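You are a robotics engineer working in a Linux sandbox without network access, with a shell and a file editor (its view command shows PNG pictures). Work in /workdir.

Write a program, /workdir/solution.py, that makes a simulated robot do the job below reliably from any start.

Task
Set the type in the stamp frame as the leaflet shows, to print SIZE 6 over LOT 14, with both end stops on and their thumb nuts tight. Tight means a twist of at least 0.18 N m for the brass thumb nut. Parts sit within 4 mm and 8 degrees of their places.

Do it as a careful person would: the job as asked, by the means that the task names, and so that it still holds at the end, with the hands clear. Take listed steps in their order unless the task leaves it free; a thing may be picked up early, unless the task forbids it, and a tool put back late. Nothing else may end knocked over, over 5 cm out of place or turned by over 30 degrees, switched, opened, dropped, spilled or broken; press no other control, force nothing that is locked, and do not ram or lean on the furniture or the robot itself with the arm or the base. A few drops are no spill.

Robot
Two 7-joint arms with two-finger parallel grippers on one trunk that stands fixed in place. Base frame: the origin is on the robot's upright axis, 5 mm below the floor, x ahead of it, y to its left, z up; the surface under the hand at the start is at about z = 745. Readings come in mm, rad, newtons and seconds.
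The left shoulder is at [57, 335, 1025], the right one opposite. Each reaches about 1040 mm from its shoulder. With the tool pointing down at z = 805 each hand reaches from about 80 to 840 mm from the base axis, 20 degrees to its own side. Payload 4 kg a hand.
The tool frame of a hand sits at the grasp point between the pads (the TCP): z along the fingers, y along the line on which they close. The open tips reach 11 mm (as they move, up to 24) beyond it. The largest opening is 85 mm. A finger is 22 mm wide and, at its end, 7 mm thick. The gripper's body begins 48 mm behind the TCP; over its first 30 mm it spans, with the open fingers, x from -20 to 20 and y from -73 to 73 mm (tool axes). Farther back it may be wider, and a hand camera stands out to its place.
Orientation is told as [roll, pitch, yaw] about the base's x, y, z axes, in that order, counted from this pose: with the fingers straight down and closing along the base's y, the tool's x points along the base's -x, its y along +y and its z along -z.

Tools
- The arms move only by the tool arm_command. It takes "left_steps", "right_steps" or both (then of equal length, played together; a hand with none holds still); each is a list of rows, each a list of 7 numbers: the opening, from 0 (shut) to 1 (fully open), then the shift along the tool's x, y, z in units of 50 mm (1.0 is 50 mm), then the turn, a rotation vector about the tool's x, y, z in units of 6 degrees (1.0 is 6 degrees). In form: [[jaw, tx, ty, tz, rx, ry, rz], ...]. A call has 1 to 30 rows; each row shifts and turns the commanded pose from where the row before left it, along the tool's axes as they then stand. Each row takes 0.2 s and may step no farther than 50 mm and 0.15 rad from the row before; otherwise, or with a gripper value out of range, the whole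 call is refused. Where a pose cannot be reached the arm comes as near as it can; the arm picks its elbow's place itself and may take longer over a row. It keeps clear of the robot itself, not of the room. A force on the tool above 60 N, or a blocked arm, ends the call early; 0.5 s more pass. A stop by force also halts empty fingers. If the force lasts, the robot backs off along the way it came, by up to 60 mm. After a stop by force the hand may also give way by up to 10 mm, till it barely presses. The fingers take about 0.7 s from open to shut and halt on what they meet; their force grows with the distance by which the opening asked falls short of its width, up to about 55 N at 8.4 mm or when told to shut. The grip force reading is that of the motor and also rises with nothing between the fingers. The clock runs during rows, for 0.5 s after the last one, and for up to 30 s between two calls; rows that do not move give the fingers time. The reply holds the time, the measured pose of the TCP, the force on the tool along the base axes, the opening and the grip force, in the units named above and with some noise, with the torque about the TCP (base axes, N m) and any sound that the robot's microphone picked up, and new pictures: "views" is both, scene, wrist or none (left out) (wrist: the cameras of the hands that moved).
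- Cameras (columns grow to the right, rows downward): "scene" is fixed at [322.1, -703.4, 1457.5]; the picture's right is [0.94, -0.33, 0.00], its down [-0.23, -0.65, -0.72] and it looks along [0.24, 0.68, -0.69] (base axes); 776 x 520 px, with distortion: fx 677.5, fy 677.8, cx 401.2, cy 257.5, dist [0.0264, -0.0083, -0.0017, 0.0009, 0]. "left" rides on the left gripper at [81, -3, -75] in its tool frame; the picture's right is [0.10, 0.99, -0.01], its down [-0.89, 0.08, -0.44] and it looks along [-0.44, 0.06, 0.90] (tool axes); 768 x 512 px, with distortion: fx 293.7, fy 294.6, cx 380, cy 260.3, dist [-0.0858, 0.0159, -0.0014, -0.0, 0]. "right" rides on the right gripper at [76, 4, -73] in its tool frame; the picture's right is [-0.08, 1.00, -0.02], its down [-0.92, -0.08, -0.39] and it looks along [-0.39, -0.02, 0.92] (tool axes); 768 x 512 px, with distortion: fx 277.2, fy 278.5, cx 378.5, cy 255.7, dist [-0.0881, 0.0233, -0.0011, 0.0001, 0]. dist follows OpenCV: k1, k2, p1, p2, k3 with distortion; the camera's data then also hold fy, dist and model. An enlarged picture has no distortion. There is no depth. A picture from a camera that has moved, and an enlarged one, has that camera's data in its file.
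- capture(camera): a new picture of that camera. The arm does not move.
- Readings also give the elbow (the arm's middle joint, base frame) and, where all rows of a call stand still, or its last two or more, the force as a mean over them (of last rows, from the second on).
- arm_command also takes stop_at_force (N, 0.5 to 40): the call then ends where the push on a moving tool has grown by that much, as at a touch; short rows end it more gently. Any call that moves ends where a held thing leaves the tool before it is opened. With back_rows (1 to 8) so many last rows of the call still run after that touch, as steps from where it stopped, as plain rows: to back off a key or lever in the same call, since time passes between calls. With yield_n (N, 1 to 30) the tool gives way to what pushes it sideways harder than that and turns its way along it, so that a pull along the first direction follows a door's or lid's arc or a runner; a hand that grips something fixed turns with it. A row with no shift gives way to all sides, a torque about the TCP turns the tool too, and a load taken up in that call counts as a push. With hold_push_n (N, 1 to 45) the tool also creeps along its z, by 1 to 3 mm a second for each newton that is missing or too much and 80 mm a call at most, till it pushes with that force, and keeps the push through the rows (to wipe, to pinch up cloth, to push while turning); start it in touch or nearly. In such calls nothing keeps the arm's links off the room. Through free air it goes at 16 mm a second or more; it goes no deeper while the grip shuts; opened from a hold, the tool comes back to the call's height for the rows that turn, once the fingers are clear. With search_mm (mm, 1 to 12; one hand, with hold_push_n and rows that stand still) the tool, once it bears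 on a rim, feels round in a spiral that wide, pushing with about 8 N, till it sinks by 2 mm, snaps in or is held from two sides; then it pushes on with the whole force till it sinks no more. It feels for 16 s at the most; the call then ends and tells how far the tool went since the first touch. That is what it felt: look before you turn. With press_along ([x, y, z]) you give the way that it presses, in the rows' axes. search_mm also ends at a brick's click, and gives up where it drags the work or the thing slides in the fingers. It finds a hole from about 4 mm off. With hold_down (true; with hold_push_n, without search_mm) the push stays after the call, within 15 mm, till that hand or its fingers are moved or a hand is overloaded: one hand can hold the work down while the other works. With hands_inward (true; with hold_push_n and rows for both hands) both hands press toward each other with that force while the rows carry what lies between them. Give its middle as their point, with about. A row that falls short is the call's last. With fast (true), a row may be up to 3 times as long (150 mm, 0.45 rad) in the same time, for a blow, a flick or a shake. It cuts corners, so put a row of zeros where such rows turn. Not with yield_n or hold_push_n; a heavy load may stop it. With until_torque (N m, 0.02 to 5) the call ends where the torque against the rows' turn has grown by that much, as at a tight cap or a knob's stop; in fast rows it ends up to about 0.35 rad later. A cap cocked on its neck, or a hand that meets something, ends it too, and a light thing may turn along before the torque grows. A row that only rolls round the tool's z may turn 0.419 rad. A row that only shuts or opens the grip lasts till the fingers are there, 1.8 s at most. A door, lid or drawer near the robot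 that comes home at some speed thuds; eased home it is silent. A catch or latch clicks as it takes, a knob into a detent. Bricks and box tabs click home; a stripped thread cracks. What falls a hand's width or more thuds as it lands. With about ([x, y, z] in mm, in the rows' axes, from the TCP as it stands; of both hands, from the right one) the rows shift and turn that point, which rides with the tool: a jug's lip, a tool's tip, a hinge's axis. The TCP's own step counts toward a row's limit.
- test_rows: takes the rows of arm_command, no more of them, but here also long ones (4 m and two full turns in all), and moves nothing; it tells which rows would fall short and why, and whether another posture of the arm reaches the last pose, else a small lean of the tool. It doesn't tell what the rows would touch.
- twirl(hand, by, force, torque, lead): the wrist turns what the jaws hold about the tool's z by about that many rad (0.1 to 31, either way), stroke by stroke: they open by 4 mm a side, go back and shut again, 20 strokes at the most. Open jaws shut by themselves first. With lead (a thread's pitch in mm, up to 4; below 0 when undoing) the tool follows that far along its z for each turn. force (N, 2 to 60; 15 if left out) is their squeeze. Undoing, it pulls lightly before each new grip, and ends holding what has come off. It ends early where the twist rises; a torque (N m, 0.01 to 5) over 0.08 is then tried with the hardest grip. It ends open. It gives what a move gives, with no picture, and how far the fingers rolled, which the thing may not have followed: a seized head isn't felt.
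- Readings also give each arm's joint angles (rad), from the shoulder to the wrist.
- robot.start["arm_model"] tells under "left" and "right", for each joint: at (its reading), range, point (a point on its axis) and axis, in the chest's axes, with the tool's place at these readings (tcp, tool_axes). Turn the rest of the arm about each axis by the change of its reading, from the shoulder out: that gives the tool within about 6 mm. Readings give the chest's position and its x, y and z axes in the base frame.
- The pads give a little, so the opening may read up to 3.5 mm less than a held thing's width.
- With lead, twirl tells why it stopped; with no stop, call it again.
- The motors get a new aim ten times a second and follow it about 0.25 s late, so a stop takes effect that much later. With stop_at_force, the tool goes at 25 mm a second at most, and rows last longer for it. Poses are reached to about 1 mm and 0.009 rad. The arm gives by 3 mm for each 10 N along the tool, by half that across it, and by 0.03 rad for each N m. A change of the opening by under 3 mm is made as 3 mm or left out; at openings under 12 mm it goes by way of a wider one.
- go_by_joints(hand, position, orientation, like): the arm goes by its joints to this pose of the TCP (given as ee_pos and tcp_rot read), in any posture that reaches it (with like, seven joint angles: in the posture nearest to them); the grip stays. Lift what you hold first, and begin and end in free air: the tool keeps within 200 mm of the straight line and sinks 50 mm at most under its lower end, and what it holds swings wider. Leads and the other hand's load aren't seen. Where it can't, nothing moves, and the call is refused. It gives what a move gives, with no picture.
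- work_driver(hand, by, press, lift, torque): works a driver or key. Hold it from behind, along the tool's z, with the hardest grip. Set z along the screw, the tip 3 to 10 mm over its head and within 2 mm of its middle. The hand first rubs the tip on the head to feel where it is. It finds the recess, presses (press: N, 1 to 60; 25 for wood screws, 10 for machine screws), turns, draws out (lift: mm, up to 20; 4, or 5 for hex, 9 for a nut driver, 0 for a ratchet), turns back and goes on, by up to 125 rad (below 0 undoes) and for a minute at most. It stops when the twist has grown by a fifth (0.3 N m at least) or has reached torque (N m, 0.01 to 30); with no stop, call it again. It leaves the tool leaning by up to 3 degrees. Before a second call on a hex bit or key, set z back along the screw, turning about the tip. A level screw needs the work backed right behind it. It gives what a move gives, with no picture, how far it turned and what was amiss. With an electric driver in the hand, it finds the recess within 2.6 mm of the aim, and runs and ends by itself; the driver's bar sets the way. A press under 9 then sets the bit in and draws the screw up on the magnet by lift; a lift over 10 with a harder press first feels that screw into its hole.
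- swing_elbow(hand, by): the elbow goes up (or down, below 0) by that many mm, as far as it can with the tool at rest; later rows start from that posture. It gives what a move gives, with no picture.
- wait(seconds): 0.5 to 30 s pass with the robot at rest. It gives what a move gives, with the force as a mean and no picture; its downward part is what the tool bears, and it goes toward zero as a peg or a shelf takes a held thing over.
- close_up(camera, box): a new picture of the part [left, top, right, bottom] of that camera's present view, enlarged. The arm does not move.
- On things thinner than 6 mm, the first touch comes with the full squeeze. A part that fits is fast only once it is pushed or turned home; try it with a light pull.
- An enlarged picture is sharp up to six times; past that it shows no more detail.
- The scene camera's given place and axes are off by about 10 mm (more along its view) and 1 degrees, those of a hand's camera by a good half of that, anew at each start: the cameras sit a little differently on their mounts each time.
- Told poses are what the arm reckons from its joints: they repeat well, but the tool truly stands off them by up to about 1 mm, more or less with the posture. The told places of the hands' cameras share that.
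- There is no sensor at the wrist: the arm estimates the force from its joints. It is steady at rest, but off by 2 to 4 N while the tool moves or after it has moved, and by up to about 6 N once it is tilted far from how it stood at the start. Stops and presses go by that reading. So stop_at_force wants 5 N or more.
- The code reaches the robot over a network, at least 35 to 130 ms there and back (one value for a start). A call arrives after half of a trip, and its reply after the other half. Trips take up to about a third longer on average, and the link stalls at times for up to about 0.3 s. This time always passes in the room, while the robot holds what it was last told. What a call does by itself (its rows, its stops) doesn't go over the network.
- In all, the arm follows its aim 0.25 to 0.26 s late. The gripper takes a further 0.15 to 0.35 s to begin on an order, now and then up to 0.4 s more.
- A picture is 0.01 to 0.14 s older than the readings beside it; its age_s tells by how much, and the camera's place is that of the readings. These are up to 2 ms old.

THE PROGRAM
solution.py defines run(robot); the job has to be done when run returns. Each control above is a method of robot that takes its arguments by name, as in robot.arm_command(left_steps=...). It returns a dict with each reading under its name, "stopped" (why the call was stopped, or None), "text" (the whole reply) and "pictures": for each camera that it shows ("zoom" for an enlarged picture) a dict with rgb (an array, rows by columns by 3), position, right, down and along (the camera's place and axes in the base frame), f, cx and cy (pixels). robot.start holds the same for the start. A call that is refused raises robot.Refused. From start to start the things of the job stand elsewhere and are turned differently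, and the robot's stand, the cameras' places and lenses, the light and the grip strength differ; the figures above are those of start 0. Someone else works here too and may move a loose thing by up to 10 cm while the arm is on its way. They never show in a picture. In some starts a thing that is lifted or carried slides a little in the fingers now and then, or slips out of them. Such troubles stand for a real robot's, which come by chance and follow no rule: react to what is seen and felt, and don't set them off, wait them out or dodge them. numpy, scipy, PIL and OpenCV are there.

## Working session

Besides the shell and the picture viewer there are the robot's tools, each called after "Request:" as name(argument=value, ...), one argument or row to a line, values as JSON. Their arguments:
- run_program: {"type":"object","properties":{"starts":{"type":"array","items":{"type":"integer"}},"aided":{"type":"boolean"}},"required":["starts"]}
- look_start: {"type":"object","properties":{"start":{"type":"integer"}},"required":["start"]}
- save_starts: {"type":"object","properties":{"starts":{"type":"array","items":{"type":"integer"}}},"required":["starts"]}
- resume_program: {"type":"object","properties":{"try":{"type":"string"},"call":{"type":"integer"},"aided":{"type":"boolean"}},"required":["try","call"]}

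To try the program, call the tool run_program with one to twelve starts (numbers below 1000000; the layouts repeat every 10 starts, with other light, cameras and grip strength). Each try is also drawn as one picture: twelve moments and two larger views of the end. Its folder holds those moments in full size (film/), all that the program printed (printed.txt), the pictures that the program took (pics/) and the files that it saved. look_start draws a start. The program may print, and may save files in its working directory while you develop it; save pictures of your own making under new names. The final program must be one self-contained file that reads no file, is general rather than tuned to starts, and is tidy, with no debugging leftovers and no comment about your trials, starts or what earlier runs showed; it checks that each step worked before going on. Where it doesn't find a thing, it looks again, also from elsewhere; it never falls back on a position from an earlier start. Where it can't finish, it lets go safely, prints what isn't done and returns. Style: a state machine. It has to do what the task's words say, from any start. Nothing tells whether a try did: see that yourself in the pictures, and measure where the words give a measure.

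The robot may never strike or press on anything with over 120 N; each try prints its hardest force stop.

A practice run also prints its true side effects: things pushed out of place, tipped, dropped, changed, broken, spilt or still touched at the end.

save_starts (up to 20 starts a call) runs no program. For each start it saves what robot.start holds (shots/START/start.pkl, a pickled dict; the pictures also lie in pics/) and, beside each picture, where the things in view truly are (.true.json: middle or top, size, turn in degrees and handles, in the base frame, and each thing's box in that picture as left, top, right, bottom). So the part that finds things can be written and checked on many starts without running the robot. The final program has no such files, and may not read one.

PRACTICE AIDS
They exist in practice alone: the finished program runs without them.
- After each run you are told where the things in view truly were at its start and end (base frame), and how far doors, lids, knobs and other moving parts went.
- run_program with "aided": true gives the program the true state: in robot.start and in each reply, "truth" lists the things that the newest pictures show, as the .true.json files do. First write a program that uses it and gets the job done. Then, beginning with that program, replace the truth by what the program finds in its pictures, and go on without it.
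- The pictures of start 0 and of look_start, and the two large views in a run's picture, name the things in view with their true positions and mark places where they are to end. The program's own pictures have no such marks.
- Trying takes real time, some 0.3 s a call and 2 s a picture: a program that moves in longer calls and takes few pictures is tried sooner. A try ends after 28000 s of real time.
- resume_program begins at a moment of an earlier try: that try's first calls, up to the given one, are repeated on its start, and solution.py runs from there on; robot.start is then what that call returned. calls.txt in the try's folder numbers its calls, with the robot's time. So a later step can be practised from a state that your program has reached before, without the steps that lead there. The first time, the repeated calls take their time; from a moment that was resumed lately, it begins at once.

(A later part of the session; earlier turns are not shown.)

```bash
cd /workdir && ls dev runs && cat dev/build.sh dev/log.py && cat dev/a_geom.py dev/b_view.py dev/c_arm.py
```

```text
dev:
a_geom.py
b_view.py
base.py
build.sh
c_arm.py
cal0.pkl
cal1.pkl
col.pkl
d_shape.py
data.py
e_fit.py
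env.py
f_cal.py
frames.pkl
g_relief.py
h_find.py
i_scene.py
j_plan.py
k_job.py
log.py
meas.pkl
mont.py
pts.pkl
scenes.pkl
sub.py
t_cal.py
t_cal2.py
t_meas.py
t_plan.py
things.pkl
x_collect.py
x_geo.py
x_phys.py
x_phys2.py

runs:
002_start0
003_start0
004_start0
005_start1
005_start13
005_start16
005_start19
005_start2
005_start3
005_start4
005_start5
005_start6
005_start7
005_start8
005_start9
006_start0
007_start0
008_start0
009_start0
010_start0
cd /workdir; cat dev/a_*.py dev/log.py dev/[b-k]_*.py > solution.py; python -c "import ast;ast.parse(open('solution.py').read())"
import time as _time
np.set_printoptions(suppress=True, linewidth=250, legacy='1.25')
_LOGF=None; _T0=_time.time()
def LOG(*a,reply=None):
    global _LOGF
    if _LOGF is None: _LOGF=open('log.txt','w',buffering=1)
    if reply is not None:
        a=(*a,{k:v for k,v in reply.items() if v is not None and not k.startswith(('left','right','chest','truth','text','pictures'))})
    print('%4d'%(_time.time()-_T0),*a,file=_LOGF)
import enum
import functools
import itertools
from dataclasses import dataclass

import cv2
import numpy as np
from scipy import fft, ndimage, optimize, sparse
from scipy.spatial import KDTree
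from scipy.spatial.transform import Rotation

# ---------------------------------------------------------------- geometry

X, Y, Z = np.eye(3)
TOOL_DOWN = np.diag([-1.0, 1.0, -1.0])


def unit(v):
    return v / np.maximum(np.linalg.norm(v, axis=-1, keepdims=True), 1e-12)


def wrap(angle):
    return (angle + np.pi) % (2 * np.pi) - np.pi


def turn(vector):
    """Rotation matrix of a rotation vector."""
    return cv2.Rodrigues(np.asarray(vector, float))[0]


def turn_vector(matrix):
    return Rotation.from_matrix(matrix).as_rotvec()


def swing(a, b):
    """Rotation vector of the shortest turn from direction a to direction b."""
    axis = np.cross(a, b)
    return unit(axis) * np.arctan2(np.linalg.norm(axis), a @ b)


def pose(position=(0, 0, 0), rotation=np.eye(3)):
    T = np.eye(4)
    T[:3, :3], T[:3, 3] = rotation, position
    return T


def inverse(T):
    return pose(-T[:3, :3].T @ T[:3, 3], T[:3, :3].T)


def apply(T, points):
    return np.asarray(points, float) @ T[:3, :3].T + T[:3, 3]


def shifted(T, shift):
    return pose(T[:3, 3] + shift, T[:3, :3])


def gap(A, B):
    """Distance and angle between two poses."""
    return (np.linalg.norm(A[:3, 3] - B[:3, 3]),
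            np.linalg.norm(turn_vector(A[:3, :3].T @ B[:3, :3])))


def nudge(x):
    """Small change of pose: a shift in mm and a turn in hundredths of a radian."""
    return pose(x[:3], turn(x[3:6] / 100))


def corners(low, high):
    return np.array(list(itertools.product(*zip(low, high))), float)


def box_surface(low, high, pitch):
    axes = [np.linspace(a, b, int((b - a) / pitch) + 2) for a, b in zip(low, high)]
    grid = np.stack(np.meshgrid(*axes), -1).reshape(-1, 3)
    return grid[((grid == low) | (grid == high)).any(1)]


# ---------------------------------------------------------------- pictures

class View:
    """A picture with its camera model; `mount` corrects the told pose, `cast` the colours."""

    def __init__(self, picture, mount=np.eye(4), cast=0):
        self.rgb = np.ascontiguousarray(picture["rgb"])
        self.tone = np.log(cv2.GaussianBlur(self.rgb.astype(np.float32), (0, 0), 0.6) + 15) - np.float32(cast)
        self.size = np.array(self.rgb.shape[1::-1])
        self.focal = np.array([picture["f"], picture.get("fy", picture["f"])])
        self.centre = np.array([picture["cx"], picture["cy"]]) - 0.5
        self.dist = np.array(picture.get("dist", np.zeros(5)), float)
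        axes = np.array([picture[name] for name in ("right", "down", "along")]).T
        self.told = pose(picture["position"], Rotation.from_matrix(axes).as_matrix())
        self.set_mount(mount)
        self.clear = np.pad(np.ones(self.size[::-1] - 8, np.uint8), 4)

    def set_mount(self, mount):
        self.pose = self.told @ mount
        self.eye = self.pose[:3, 3]

    def project(self, points):
        local = (np.asarray(points, float) - self.eye) @ self.pose[:3, :3]
        flat = local[..., :2] / np.maximum(local[..., 2:], 1.0)
        x, y = flat[..., 0], flat[..., 1]
        k1, k2, p1, p2, k3 = self.dist
        r2 = np.minimum(x * x + y * y, 4.0)
        radial = 1 + r2 * (k1 + r2 * (k2 + r2 * k3))
        bent = np.stack([x * radial + 2 * p1 * x * y + p2 * (r2 + 2 * x * x),
                         y * radial + 2 * p2 * x * y + p1 * (r2 + 2 * y * y)], -1)
        return bent * self.focal + self.centre

    def mask_fingers(self, tool, opening, margin=2.0):
        """Mark the pixels that the hand's own fingers cover."""
        covered = np.pad(np.zeros(self.size[::-1] - 2, np.uint8), 1, constant_values=1)
        for piece in finger_pieces(opening):
            first, second = np.triu_indices(len(piece), 1)
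            outline = self.project(apply(tool, np.linspace(piece[first], piece[second], 5).reshape(-1, 3)))
            cv2.fillConvexPoly(covered, cv2.convexHull(outline.astype(np.int32)), 1)
        size = 2 * round(margin * self.focal[0] / 110) + 1
        self.clear = 1 - cv2.dilate(covered, cv2.getStructuringElement(cv2.MORPH_ELLIPSE, (size, size)))

    def shows(self, points):
        ahead = unit(np.asarray(points) - self.eye) @ self.pose[:3, 2] > 0.47
        return ahead & (sample(self.clear, self.project(points)) > 0)

    def local_rays(self, pixels):
        bent = (np.asarray(pixels, float).reshape(-1, 1, 2) - self.centre) / self.focal
        flat = cv2.undistortPointsIter(bent, np.eye(3), self.dist, None, None,
                                       (cv2.TERM_CRITERIA_COUNT, 30, 0)).reshape(-1, 2)
        return unit(np.c_[flat, np.ones(len(flat))])

    def rays(self, pixels):
        return self.local_rays(pixels) @ self.pose[:3, :3].T

    def on_level(self, pixels, z):
        rays = self.rays(pixels)
        return self.eye + rays * (z - self.eye[2]) / np.minimum(rays[:, 2:], -1e-3)


def sample(image, pixels):
    """Image values at an array of pixel positions of any shape."""
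    flat = pixels.reshape(-1, 2).astype(np.float32)
    padded = np.resize(flat, (len(flat) // 256 + 1, 256, 2))
    values = cv2.remap(image, padded, None, cv2.INTER_LINEAR, borderMode=cv2.BORDER_REPLICATE)
    return values.reshape(-1, *image.shape[2:])[:len(flat)].reshape(*pixels.shape[:-1], *image.shape[2:])


def find_edges(view, points, tangents, reach):
    """Search across each projected edge point for the picture's nearest strong edge.

    Returns the pixels found, the normals (scaled to mm per pixel) and the edges' strengths.
    """
    pixels = view.project(points)
    along = unit(view.project(points + 0.5 * tangents) - pixels)
    normals = along[:, ::-1] * [1, -1]
    per_mm = view.focal[0] / ((points - view.eye) @ view.pose[:3, 2])
    span = np.maximum(reach * per_mm, 2.5)
    ticks = np.linspace(-1, 1, 33)
    spread = np.maximum(0.5 * per_mm, 0.8)[:, None] * np.arange(-2, 3)
    grid = (pixels[:, None, None] + (span[:, None] * ticks)[:, :, None, None] * normals[:, None, None]
            + spread[:, None, :, None] * along[:, None, None])
    profile = sample(view.tone, grid).mean(2)
    slope = np.linalg.norm(ndimage.gaussian_filter1d(profile, max(1.0, 9 / np.median(span)), 1, 1, mode="nearest"), axis=2)
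    slope *= 16 / span[:, None]
    before, here, after = slope[:, :-2], slope[:, 1:-1], slope[:, 2:]
    merit = (here >= before) * (here > after) * here / (here + 0.05) * np.exp(-ticks[1:-1] ** 2)
    rows, best = np.arange(len(points)), merit.argmax(1)
    before, here, after = before[rows, best], here[rows, best], after[rows, best]
    fine = np.clip(0.5 * (after - before) / np.maximum(2 * here - before - after, 1e-9), -1, 1)
    found = pixels + normals * (span * (ticks[best + 1] + fine / 16))[:, None]
    return found, normals / per_mm[:, None], here ** 2 / (here ** 2 + 0.025 ** 2)


# ---------------------------------------------------------------- arms

WIDE_OPEN = 85.0


class Arm:
    """One arm: its readings, its commanded pose and what it can reach."""

    def __init__(self, robot, name):
        self.robot, self.name = robot, name
        self.side = 1.0 if name == "left" else -1.0
        self.mount, self.cast = None, None
        self.read(robot.start)
        self.aim, self.opening = self.pose, WIDE_OPEN
        model = robot.start["arm_model"][name]
        chest = pose(robot.start["chest position"], np.array(robot.start["chest axes"]).T)
        points, tcp = apply(chest, model["point"]), apply(chest, model["tcp"])
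        self.shoulder, elbow, wrist = points[1], points[3], points[5]
        self.upper = np.linalg.norm(elbow - self.shoulder)
        self.fore = np.linalg.norm(wrist - elbow)
        self.hand = np.linalg.norm(tcp - wrist)
        self.roll_sign = np.sign(chest[:3, :3] @ model["axis"][6] @ self.pose[:3, 2])
        self.roll_zero = 0.0
        self.roll_zero = self.joints[6] - self.posture(self.pose, self.swivel())[2]

    def read(self, reply):
        rotation = Rotation.from_euler("xyz", reply[self.name + "_tcp_rot"]).as_matrix()
        self.pose = pose(reply[self.name + "_ee_pos"], rotation @ TOOL_DOWN)
        self.force = np.array(reply[self.name + "_ft_force"])
        self.width = reply[self.name + "_width"]
        self.joints = reply[self.name + "_joint angles"]
        self.elbow = np.array(reply[self.name + "_elbow"])
        return reply

    def elbow_plane(self, T):
        wrist = T[:3, 3] - self.hand * T[:3, 2]
        along = unit(wrist - self.shoulder)
        outward = self.side * unit(np.cross(Z, along))
        return wrist, along, self.side * np.cross(along, outward), outward

    def swivel(self):
        _, _, up, outward = self.elbow_plane(self.pose)
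        upper_arm = self.elbow - self.shoulder
        return np.arctan2(upper_arm @ outward, upper_arm @ up)

    def posture(self, T, swivel=0.4):
        """Spare reach, bend of the wrist and roll of the last joint with the tool at T."""
        wrist, along, up, outward = self.elbow_plane(T)
        span = np.linalg.norm(wrist - self.shoulder)
        ahead = (span ** 2 + self.upper ** 2 - self.fore ** 2) / (2 * span)
        aside = np.sqrt(max(self.upper ** 2 - ahead ** 2, 0.0))
        elbow = self.shoulder + ahead * along + aside * (np.cos(swivel) * up + np.sin(swivel) * outward)
        forearm = unit(wrist - elbow) @ T[:3, :3]
        roll = wrap(self.roll_zero - self.roll_sign * np.arctan2(forearm[1], forearm[0]))
        return self.upper + self.fore - span, np.arccos(forearm[2]), roll

    def between(self, A, B, step, roll):
        """Poses from A to B, turning the way round that keeps the last joint in its range."""
        lean = swing(A[:3, 2], B[:3, 2])
        twist = turn_vector((turn(lean) @ A[:3, :3]).T @ B[:3, :3])[2]
        shift = B[:3, 3] - A[:3, 3]
        options = []
        for angle in (twist, twist - np.copysign(2 * np.pi, twist)):
            count = int(max(np.linalg.norm(shift) / step, np.hypot(np.linalg.norm(lean), angle) / 0.145)) + 1
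            poses = [pose(A[:3, 3] + t * shift, turn(t * lean) @ A[:3, :3] @ turn(t * angle * Z))
                     for t in np.arange(1, count + 1) / count]
            end = np.unwrap([roll] + [self.posture(T, self.swivel())[2] for T in poses])[-1]
            options.append((abs(end) + 0.05 * abs(angle), poses, end))
            if abs(end) < 2.9:
                break
        return min(options, key=lambda option: option[0])[1:]

    def strain(self, T):
        """How awkward a tool pose is: 0 where it is easy, infinite where it is out of reach."""
        spare, bend, roll = self.posture(T)
        margins = np.array([(spare - 14) / 40, (480 - spare) / 60, (bend - 0.35) / 0.3,
                            (2.0 - bend) / 0.2, (2.8 - abs(roll)) / 0.4])
        return np.sum(np.maximum(1 - margins, 0) ** 2) if margins.min() > 0 else np.inf

    def path(self, targets, step=45.0):
        poses, roll = [self.aim], self.joints[6]
        for target in targets:
            more, roll = self.between(poses[-1], target, step, roll)
            poses += more
        return poses

    def move(self, *targets, opening=None, step=45.0, rest=0, **options):
        """Go through the targets; tells whether the tool got to the last of them."""
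        if opening is not None:
            self.opening = opening
        poses = self.path(targets, step)
        poses += poses[-1:] * rest
        steps = [inverse(A) @ B for A, B in zip(poses, poses[1:])]
        rows = [[float(v) for v in (self.opening / WIDE_OPEN, *S[:3, 3] / 50, *np.degrees(turn_vector(S[:3, :3])) / 6)]
                for S in steps]
        for first in range(0, len(rows), 30):
            reply = self.read(self.robot.arm_command(**{self.name + "_steps": rows[first:first + 30]}, **options))
            if reply["stopped"]:
                break
        distance, angle = gap(self.pose, poses[-1])
        LOG('  mv',self.name[0],len(rows),poses[-1][:3,3].round(1),'err',(self.pose[:3,3]-poses[-1][:3,3]).round(1),round(angle,3),'F',self.force,'w',self.width,'q',self.joints[4:],options or '',reply=reply)
        arrived = not reply["stopped"] and distance < 3 and angle < 0.03
        self.aim = poses[-1] if arrived else self.pose
        return arrived

    def shift(self, way, **options):
        return self.move(shifted(self.aim, way), **options)

    def steer(self, target, **options):
        """Go to a pose nearby, making up for what the tool lags behind its aim."""
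        return self.move(self.aim @ inverse(self.pose) @ target, **options)

    def settle(self, target):
        """Bring the tool onto a pose nearby as exactly as the arm allows."""
        for _ in range(3):
            distance, angle = gap(self.pose, target)
            if distance < 0.4 and angle < 0.008:
                break
            self.steer(target)

    def set_opening(self, opening):
        self.move(self.aim, opening=opening, rest=1)

    def picture(self):
        return self.read(self.robot.capture(camera=self.name))["pictures"][self.name]

    def view_of(self, picture, tool):
        view = View(picture, self.mount, self.cast)
        view.mask_fingers(tool, self.width)
        return view

    def look(self):
        return self.view_of(self.picture(), self.pose)

    def look_closely(self, view, points):
        """An enlarged picture of the points, which the present view shows."""
        pixels = view.project(points)
        box = np.clip([pixels.min(0) - 15, pixels.max(0) + 15], 0, view.size).ravel()
        reply = self.robot.close_up(camera=self.name, box=[int(v) for v in box])
        return self.view_of(reply["pictures"]["zoom"], self.pose)
```

```bash
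cd /workdir && cat dev/d_shape.py dev/e_fit.py
```

```text
# ---------------------------------------------------------------- shapes (mm, at scale 1)

def arc(cx, cy, rx, ry, start=0, end=360):
    t = np.radians(np.linspace(start, end, 21))
    return np.c_[cx + rx * np.cos(t), cy + ry * np.sin(t)]


TYPE_LENGTH, TYPE_HEIGHT, RELIEF, STROKE_RADIUS, CAP = 32.0, 21.7, 2.3, 2.0, 11.15
# Width of each block and the strokes of its mirrored character.
TYPE = {
    "S": (20.0, [arc(0, CAP / 2, 6.15, CAP / 2, 153, -90), arc(0, -CAP / 2, 6.15, CAP / 2, 90, 333)]),
    "I": (11.0, [[(0, CAP), (0, -CAP)]]),
    "Z": (21.5, [[(6.85, CAP), (-6.85, CAP), (6.85, -CAP), (-6.85, -CAP)]]),
    "E": (18.4, [[(-5.45, CAP), (5.45, CAP), (5.45, -CAP), (-5.45, -CAP)], [(5.45, 0), (-3.3, 0)]]),
    "6": (23.1, [arc(0, -4.45, 7.63, 6.68), arc(-3.65, -4.45, 11.28, 15.6, 0, 90)]),
    "L": (17.0, [[(4.65, CAP), (4.65, -CAP), (-4.65, -CAP)]]),
    "O": (26.1, [arc(0, 0, 9.2, CAP)]),
    "T": (22.2, [[(-7.2, CAP), (7.2, CAP)], [(0, CAP), (0, -CAP)]]),
    "1": (14.5, [[(-2.8, -CAP), (-2.8, CAP), (2.8, 5.2)]]),
    "4": (24.5, [[(-4.2, -CAP), (-4.2, CAP), (8.4, -4.5), (-8.4, -4.5)]]),
}
SPACERS = {"wide spacer": 24.0, "narrow spacer": 13.7}
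SPACER_HEIGHT = 20.0
STOP, STOP_SIZE, STOP_HOLE = "end stop", (31.2, 32.0, 20.0), 4.0
NUT, NUT_RADIUS, NUT_HEIGHT, NUT_HOLE = "thumb nut", 11.7, 12.0, 4.1
# The frame's x runs from the studs to the end wall, its y away from the label.
FRAME_HALF = (88.0, 60.0)
FLOOR, RAIL_TOP, CHAMFER, END_WALL = 15.0, 23.9, 1.2, 76.0
CHANNEL_Y, CHANNEL_HALF = 31.0, 16.4
STUD_X, STUD_RADIUS, STUD_TOP = -60.0, 3.0, 49.0
# Each channel's type from the end wall on, in the order of the leaflet's steps.
LINES = [(CHANNEL_Y, ["S", "I", "Z", "E", "wide spacer", "6"]),
         (-CHANNEL_Y, ["L", "O", "T", "narrow spacer", "1", "4"])]

HALF_TURNS = [np.eye(3)] + [turn(np.pi * axis) for axis in (Z, X, Y)]


def ring(count):
    angles = np.arange(count) * 2 * np.pi / count
    return np.c_[np.cos(angles), np.sin(angles), 0 * angles]


def spaced(a, b, pitch):
    """Points about `pitch` apart along a line, clear of its ends."""
    count = max(2, round(np.linalg.norm(np.subtract(b, a)) / pitch))
    return np.linspace(a, b, 2 * count + 1)[1::2]


def from_strokes(points, strokes):
    """Vectors to the points from the nearest place on the strokes."""
    a = np.concatenate([np.array(s, float)[:-1] for s in strokes])
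    along = np.concatenate([np.diff(s, axis=0) for s in strokes])
    offsets = points[:, None, :2] - a
    offsets -= np.clip((offsets * along).sum(2) / (along ** 2).sum(1), 0, 1)[..., None] * along
    nearest = offsets[np.arange(len(points)), np.linalg.norm(offsets, axis=2).argmin(1)]
    return np.c_[nearest, np.zeros(len(points))]


class Shape:
    """What a thing looks like: edge points, skin points and the boxes that it fills.

    An edge lies between two faces and is rounded by `radius`. It counts in full as an
    outline, by `crease` where both faces show, and only while `facing` faces the camera.
    """

    def __init__(self, name, material, half, symmetries, scale):
        self.name, self.material, self.symmetries, self.scale = name, material, symmetries, scale
        self.half = np.multiply(half, scale)
        self.edges, self.skin, self.boxes = np.zeros((0, 17)), np.zeros((0, 7)), []

    def add_edges(self, points, first, second, radius=0.0, crease=0.5, facing=(0, 0, 0)):
        columns = np.broadcast_arrays(points * self.scale, unit(np.cross(first, second)), first, second, facing)
        extra = np.tile([radius * self.scale, crease], (len(points), 1))
        self.edges = np.r_[self.edges, np.hstack([*columns, extra])]

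    def add_skin(self, points, normals, dark=False):
        rows = np.c_[points * self.scale, normals + 0 * points, dark + np.zeros(len(points))]
        self.skin = np.r_[self.skin, rows]

    def add_box(self, low, high):
        low, high = np.multiply(low, self.scale), np.multiply(high, self.scale)
        self.boxes.append(((low + high) / 2, abs(high - low) / 2))

    def add_cuboid(self, half, radius, marking=None):
        """`marking` gives the distance of a face's points from its dark marks (negative inside)."""
        for a, b, c in ((X, Y, Z), (Y, Z, X), (Z, X, Y)):
            for first, second in itertools.product((b, -b), (c, -c)):
                middle, length = (first + second) * (half - radius), a * (half - 1)
                self.add_edges(spaced(middle - length, middle + length, 4.0), first, second, radius)
            for normal in (a, -a):
                pitch = 2.0 if marking and a is Z else 4.0
                rows, columns = (spaced(-d * (half - 0.5), d * (half - 0.5), pitch) for d in (b, c))
                points = (rows[:, None] + columns + normal * half).reshape(-1, 3)
                clear = marking(points, normal) if marking and a is Z else np.ones(len(points))
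                keep = abs(clear) > 0.5
                self.add_skin(points[keep], normal, clear[keep] < 0)

    def seen_from(self, eye):
        """Edge points, tangents, outward directions and weights for an eye in the shape's axes."""
        points, tangents, first, second, facing = np.split(self.edges[:, :15], 5, axis=1)
        radius, crease = self.edges[:, 15:].T
        sight = unit(eye - points)
        shows_first, shows_second = (sight * first).sum(1) > 0, (sight * second).sum(1) > 0
        both = shows_first & shows_second
        outward = unit(np.cross(tangents, sight))
        outward *= np.sign((outward * (first + second)).sum(1))[:, None]
        weights = np.where(both, crease, shows_first | shows_second)
        weights *= (sight * facing).sum(1) >= 0.15 * facing.any(1)
        points = points + radius[:, None] * np.where(both[:, None], unit(first + second), outward)
        outward *= (~both & ~facing.any(1))[:, None]
        keep = weights > 0
        return points[keep], tangents[keep], outward[keep], weights[keep]

    def solids(self, T):
        return [(T @ pose(centre), half) for centre, half in self.boxes]

    def angle_between(self, first, second):
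        """The angle between two rotations, as far as the shape's looks tell them apart."""
        if self.name == NUT:
            return np.arccos(min(abs(first[:, 2] @ second[:, 2]), 1))
        return np.arccos(np.clip((max(np.sum(first @ S * second) for S in self.symmetries) - 1) / 2, -1, 1))

    def extent(self, direction):
        """How far the shape reaches from its origin in a direction given in its own axes."""
        if self.name == NUT:
            return self.half[0] * np.hypot(*direction[:2]) + self.half[2] * abs(direction[2])
        return max(centre @ direction + half @ abs(direction) for centre, half in self.boxes)

    def bottom(self, T):
        return T[2, 3] - self.extent(-T[2, :3])

    def surface(self):
        return np.concatenate([box_surface(centre - half, centre + half, 5.0) for centre, half in self.boxes])


def type_shape(name, scale):
    width, strokes = TYPE[name]
    half = np.array([width, TYPE_LENGTH, TYPE_HEIGHT]) / 2
    shape = Shape(name, "wood", half, HALF_TURNS[:2 if name in "SIZO" else 1], scale)

    def marking(points, normal):
        return np.linalg.norm(from_strokes(points, strokes), axis=1) - STROKE_RADIUS * normal[2]

    shape.add_cuboid(half, 0.8, marking)
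    shape.skin[shape.skin[:, 5] > 0, 2] += RELIEF * scale / 2
    grid = np.mgrid[-14:14:0.5, -16:16:0.5, 0:1].reshape(3, -1).T
    away = from_strokes(grid, strokes)
    near = abs(np.linalg.norm(away, axis=1) - STROKE_RADIUS - 0.9) < 0.3
    outward = unit(away[near])
    outline = grid[near] - away[near] + STROKE_RADIUS * outward + half * Z
    thinned = np.unique(np.round(outline / 2.5), axis=0, return_index=True)[1]
    shape.add_edges(outline[thinned], outward[thinned], -Z, crease=0, facing=Z)
    shape.add_edges(outline[thinned] + RELIEF * Z, outward[thinned], Z, crease=0, facing=Z)
    shape.add_box(-half, half + RELIEF * Z)
    return shape


def spacer_shape(name, scale):
    half = np.array([SPACERS[name], TYPE_LENGTH, SPACER_HEIGHT]) / 2
    shape = Shape(name, "red", half, HALF_TURNS, scale)
    shape.add_cuboid(half, 0.8)
    shape.add_box(-half, half)
    return shape


def stop_shape(scale):
    half = np.array(STOP_SIZE) / 2
    shape = Shape(STOP, "black", half, HALF_TURNS, scale)
    shape.add_cuboid(half, 0.4, lambda points, normal: np.hypot(*points.T[:2]) - STOP_HOLE)
    for normal in (Z, -Z):
        shape.add_edges(ring(16) * STOP_HOLE + normal * half, -ring(16), normal, crease=1, facing=normal)
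    shape.add_box(-half, half)
    return shape


def nut_shape(scale):
    half = np.array([NUT_RADIUS, NUT_RADIUS, NUT_HEIGHT / 2])
    turns = [turn(yaw * Z) @ flip for flip in HALF_TURNS[::2] for yaw in np.radians(range(0, 360, 30))]
    shape = Shape(NUT, "brass", half, turns, scale)
    for normal in (Z, -Z):
        shape.add_edges((ring(28) + normal) * (half - 1.2), ring(28), normal, 1.2, crease=0.3)
        shape.add_edges(ring(12) * NUT_HOLE + normal * half, -ring(12), normal, crease=1, facing=normal)
        shape.add_skin(ring(6) * 1.5 + normal * half, normal, dark=True)
        shape.add_skin((ring(20) + 0.4 * normal) * half, ring(20))
        for radius in (6.5, 10.0):
            shape.add_skin(ring(20) * radius + normal * half, normal)
    shape.add_box(-half, half)
    return shape


@functools.lru_cache
def frame_shape(scale):
    length, width = FRAME_HALF
    shape = Shape("frame", "steel", (length, width, RAIL_TOP), HALF_TURNS[:1], scale)

    def line(a, b, first, second, pitch=6.0, **options):
        shape.add_edges(spaced(a, b, pitch), first, second, **{"crease": 1, **options})

    for side in (1, -1):
        middle = side * CHANNEL_Y
        for y, normal in ((middle + CHANNEL_HALF, -Y), (middle - CHANNEL_HALF, Y), (side * width, side * Y)):
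            ends, slant = np.array([(-length, y, RAIL_TOP), (END_WALL, y, RAIL_TOP)]), unit(normal + Z)
            line(*(ends - CHAMFER * normal), Z, slant)
            line(*(ends - CHAMFER * Z), normal, slant, 12.0, facing=unit(2 * normal + Z))
            if abs(y) < width:
                line(*(ends - (RAIL_TOP - FLOOR) * Z), Z, normal, 12.0, facing=normal)
        across = np.array([(0, middle - 15, 0), (0, middle + 15, 0)])
        line(*(across + (END_WALL, 0, FLOOR)), Z, -X, 4.0, facing=-X)
        line(*(across + (0.5 - length, 0, FLOOR - 0.5)), Z, -X, 4.0, radius=0.5)
        line(*(across + (END_WALL + 0.6, 0, RAIL_TOP - 0.6)), Z, -X, 4.0, radius=0.6)
        stud = np.array([STUD_X, middle, 0.0])
        for first, second in zip(ring(4), np.roll(ring(4), 1, 0)):
            line(stud + (FLOOR + 2) * Z, stud + (STUD_TOP - 2) * Z, first, second, 3.0,
                 radius=STUD_RADIUS, crease=0)
        shape.add_edges(stud + ring(8) * 1.9 + STUD_TOP * Z, ring(8), Z, crease=1)
        shape.add_box(stud - STUD_RADIUS * (X + Y), stud + (STUD_RADIUS, STUD_RADIUS, STUD_TOP))
        shape.add_box((-length, middle + side * CHANNEL_HALF, 0), (length, side * width, RAIL_TOP))
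    line((length - 0.6, -width, RAIL_TOP - 0.6), (length - 0.6, width, RAIL_TOP - 0.6), Z, X, 4.0, radius=0.6)
    line((-length, -13, RAIL_TOP), (-length, 13, RAIL_TOP), Z, -X, 4.0)
    shape.add_box((-length, CHANNEL_HALF - CHANNEL_Y, 0), (length, CHANNEL_Y - CHANNEL_HALF, RAIL_TOP))
    shape.add_box((END_WALL, -width, 0), (length, width, RAIL_TOP))
    shape.add_box((-length, -width, 0), (length, width, FLOOR))
    return shape


# ---------------------------------------------------------------- the hand's own shape

def tip_depth(opening):
    """How far the fingertips reach beyond the TCP."""
    return np.sqrt(57.5 ** 2 - (opening / 2 - 5.5) ** 2) - 33.0


def finger_pieces(opening):
    """Corner points, in the tool's axes, of convex pieces that cover the palm and fingers."""
    y, z = opening / 2, tip_depth(opening)
    pieces = [corners((-11, y, z - 38), (11, y + 7.5, z)),
              corners((-7.5, y + 7, z - 40), (7.5, y + 13.5, z - 6.5)),
              np.r_[corners((-14, y + 1, z - 52), (14, y + 33, z - 37)),
                    corners((-20, y - 8, z - 66), (20, y + 30, z - 56)),
                    corners((-20, 6, -80), (20, 73, -75))]]
    return [corners((-20, -25, -80), (20, 25, -48)), *pieces, *(piece * (1, -1, 1) for piece in pieces)]


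@functools.lru_cache
def hand_boxes(width, opening):
    """Boxes round the hand's half at y > 0 as it shuts from the opening to the width, and their margins."""
    y, z = opening / 2, tip_depth(width)
    boxes = np.array([(-11, width / 2, z - 38, 11, y + 7.5, z, 0),
                      (-7.5, y, z - 40, 7.5, y + 13.5, z - 6.5, 0),
                      (-18, y - 8, z - 66, 18, y + 33, z - 37, 2),
                      (-20, -70, -80, 20, 70, -42, 4),
                      (-42, -45, -340, 42, 45, -76, 6),
                      (-56, -18, -126, 0, 18, -85, 6),
                      (0, -24, -120, 108, 24, -72, 6),
                      (0, -45, -176, 83, 45, -138, 6)])
    outline = np.array([corners(box[:3], box[3:6]) for box in boxes])
    return boxes[:, None, :3], boxes[:, None, 3:6], boxes[:, 6], np.hstack([outline, outline * (1, -1, 1)])


def height_over(table, tool, width, opening):
    """The room between the hand and the table."""
    _, _, margins, outline = hand_boxes(width, opening)
    return (apply(tool, outline)[..., 2].min(1) - table - 1 - 2 * margins).min()


def clearances(points, tool, width, opening):
    """The room between the hand and each of the points that are near it."""
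    low, high, margins, _ = hand_boxes(width, opening)
    local = (points - tool[:3, 3]) @ tool[:3, :3]
    local[:, 1] = abs(local[:, 1])
    local = local[(local[:, 1] < 95) & (local[:, 2] < 45) & (abs(local[:, 0]) < np.where(local[:, 2] < -45, 135, 42))]
    return (np.maximum(low - local, local - high).max(2) - margins[:, None]).min(0)


# ---------------------------------------------------------------- fitting shapes to pictures

def hidden(points, eye, solids):
    """Which points lie behind one of the boxes, seen from the eye."""
    blocked = np.zeros(len(points), bool)
    for T, half in solids:
        start = (points - T[:3, 3]) @ T[:3, :3]
        way = (eye - points) @ T[:3, :3] + 1e-9
        core = half - 1.0
        enter, leave = (-np.sign(way) * core - start) / way, (np.sign(way) * core - start) / way
        blocked |= np.maximum(enter.max(1), 0) < np.minimum(leave.min(1), 1)
    return blocked


def edge_equations(shape, T, view, reach, solids):
    """Rows for least squares: derivatives (shift, turn, stretch), misses, strengths, weights."""
    local, tangents, _, weights = shape.seen_from(apply(inverse(T), view.eye))
    points = apply(T, local)
    own = shape.solids(T) if len(shape.boxes) > 1 else []
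    keep = view.shows(points) & ~hidden(points, view.eye, [*solids, *own])
    if keep.sum() < 8:
        return np.zeros((0, 12))
    local, points = local[keep], points[keep]
    found, normals, strengths = find_edges(view, points, tangents[keep] @ T[:3, :3].T, reach)
    pixels = view.project(points)
    slopes = ((view.project(points[:, None] + 0.1 * T[:3, :3].T) - pixels[:, None]) * normals[:, None]).sum(2) / 0.1
    return np.c_[slopes, np.cross(local, slopes) / 100, slopes * local / 100,
                 ((pixels - found) * normals).sum(1), strengths, weights[keep]]


def solve_edges(rows, basis, tolerance):
    """Robust least-squares step within the span of `basis`."""
    slopes, misses = rows[:, :9] @ basis.T, rows[:, 9]
    step = np.zeros(len(basis))
    damping = np.diag(basis ** 2 @ np.repeat([0.2, 0.005, 0.005], 3))
    for width in np.geomspace(3 * tolerance, tolerance, 6):
        weights = rows[:, 10] * rows[:, 11] / (1 + ((misses + slopes @ step) / width) ** 2) ** 2
        step = -np.linalg.solve(slopes.T @ (slopes * weights[:, None]) + damping, slopes.T @ (weights * misses))
    return step @ basis


FREE = np.eye(9)[:6]
LEVEL = np.eye(9)[[0, 1, 2, 5]]


def sliding(T, shifts, axis):
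    """Basis for a thing at T that shifts along the given directions and turns about one axis."""
    basis = np.zeros((len(shifts) + 1, 9))
    basis[:-1, :3], basis[-1, 3:6] = np.array(shifts) @ T[:3, :3], axis @ T[:3, :3]
    return basis


def fit(shape, T, views, reaches=(3, 2, 1.5, 1, 1), basis=FREE, solids=()):
    """Draw a shape onto the edges in the views; gives its pose and the share of edges met."""
    share = 0.0
    for reach in reaches:
        rows = np.concatenate([edge_equations(shape, T, view, reach, solids) for view in views])
        if len(rows) < 12:
            return T, 0.0
        step = solve_edges(rows, basis, 0.5 * reach)
        T = T @ nudge(step)
        misses = rows[:, 9] + rows[:, :9] @ step
        met = rows[:, 10] / (1 + (misses / 0.7) ** 2)
        share = min(np.average(met, weights=rows[:, 11] * (0.15 + rows[:, axis] ** 2)) for axis in (0, 1))
    return T, share


def stretch(shape, T, views, axes, solids=()):
    """By what fraction the thing is larger than its shape along each of the given axis groups."""
    basis = np.r_[LEVEL, np.c_[np.zeros((len(axes), 6)), axes]]
    rows = np.concatenate([edge_equations(shape, T, view, 1.5, solids) for view in views])
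    return solve_edges(rows, basis, 0.5)[6:] / 100


def levelled(T):
    """The nearest pose in which a thing lies flat on one of its faces."""
    axis = T[:3, abs(T[2, :3]).argmax()]
    return pose(T[:3, 3], turn(swing(axis * np.sign(axis[2]), Z)) @ T[:3, :3])


def fit_resting(shape, T, views, solids=()):
    """Fit a thing that lies flat, unless a tilted pose suits the views clearly better."""
    tilted, tilted_share = fit(shape, T, views, (3, 2.5, 2, 1.5, 1.5, 1), FREE, solids)
    flat = levelled(tilted)
    flat, flat_share = fit(shape, flat, views, (2, 1.5, 1), sliding(flat, (X, Y, Z), Z), solids)
    if tilted_share > flat_share + 0.03 and gap(flat, tilted)[1] > 0.08:
        return tilted, tilted_share
    return flat, flat_share


def soft_step(value, edge, width):
    return 0.5 + 0.5 * np.tanh((value - edge) / width)


def colour_match(material, tone):
    """How well a face's colour suits a material, from 0 to 1."""
    redness, blueness = tone[0] - tone[1], tone[2] - tone[1]
    red = soft_step(redness + 0.4 * blueness, 0.28, 0.08)
    if material == "red":
        return red
    glare = soft_step(tone[1], 5.45, 0.06)
    if material == "black":
        return (1 - glare) * soft_step(abs(redness) + abs(blueness), 0.3, -0.1)
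    if material == "wood":
        return max(glare, (1 - red) * soft_step(redness - blueness, 0.03, 0.08) * soft_step(blueness, -0.55, 0.15))
    return max(glare, (1 - red) * soft_step(blueness, -0.2, -0.12))


def likeness(shape, T, views, solids=()):
    """How well the colours and the dark marks in the views suit the shape, from 0 to 1."""
    points, normals, dark = apply(T, shape.skin[:, :3]), shape.skin[:, 3:6], shape.skin[:, 6] > 0
    faces = np.round(normals) @ (1, 3, 9)
    colours, blanks, characters = [(0, 1e-3)], [(1, 1e-3)], [(0.85, 10)]
    for view in views:
        frontal = (unit(view.eye - points) @ T[:3, :3] * normals).sum(1)
        shown = (frontal > 0.3) & view.shows(points) & ~hidden(points, view.eye, solids)
        tones = sample(view.tone, view.project(points))
        for face in np.unique(faces[shown]):
            on = shown & (faces == face)
            if (on & ~dark).sum() < 6:
                continue
            weight, plain = frontal[on].sum(), tones[on & ~dark]
            colours.append((colour_match(shape.material, np.percentile(plain, 65, axis=0)), weight))
            if shape.name in TYPE and (on & dark).sum() >= 6:
                characters.append((np.corrcoef(tones[on, 1] + 1e-4 * dark[on], ~dark[on])[0, 1], weight))
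            else:
                stains = soft_step(np.percentile(plain[:, 1], 80) - plain[:, 1], 0.45, 0.15)
                blanks.append((1 - stains.mean() * (2 if shape.name in TYPE else 0.7), weight))
    return np.prod([max(np.average(values, weights=weights), 0)
                    for values, weights in (zip(*scores) for scores in (colours, blanks, characters))])
```

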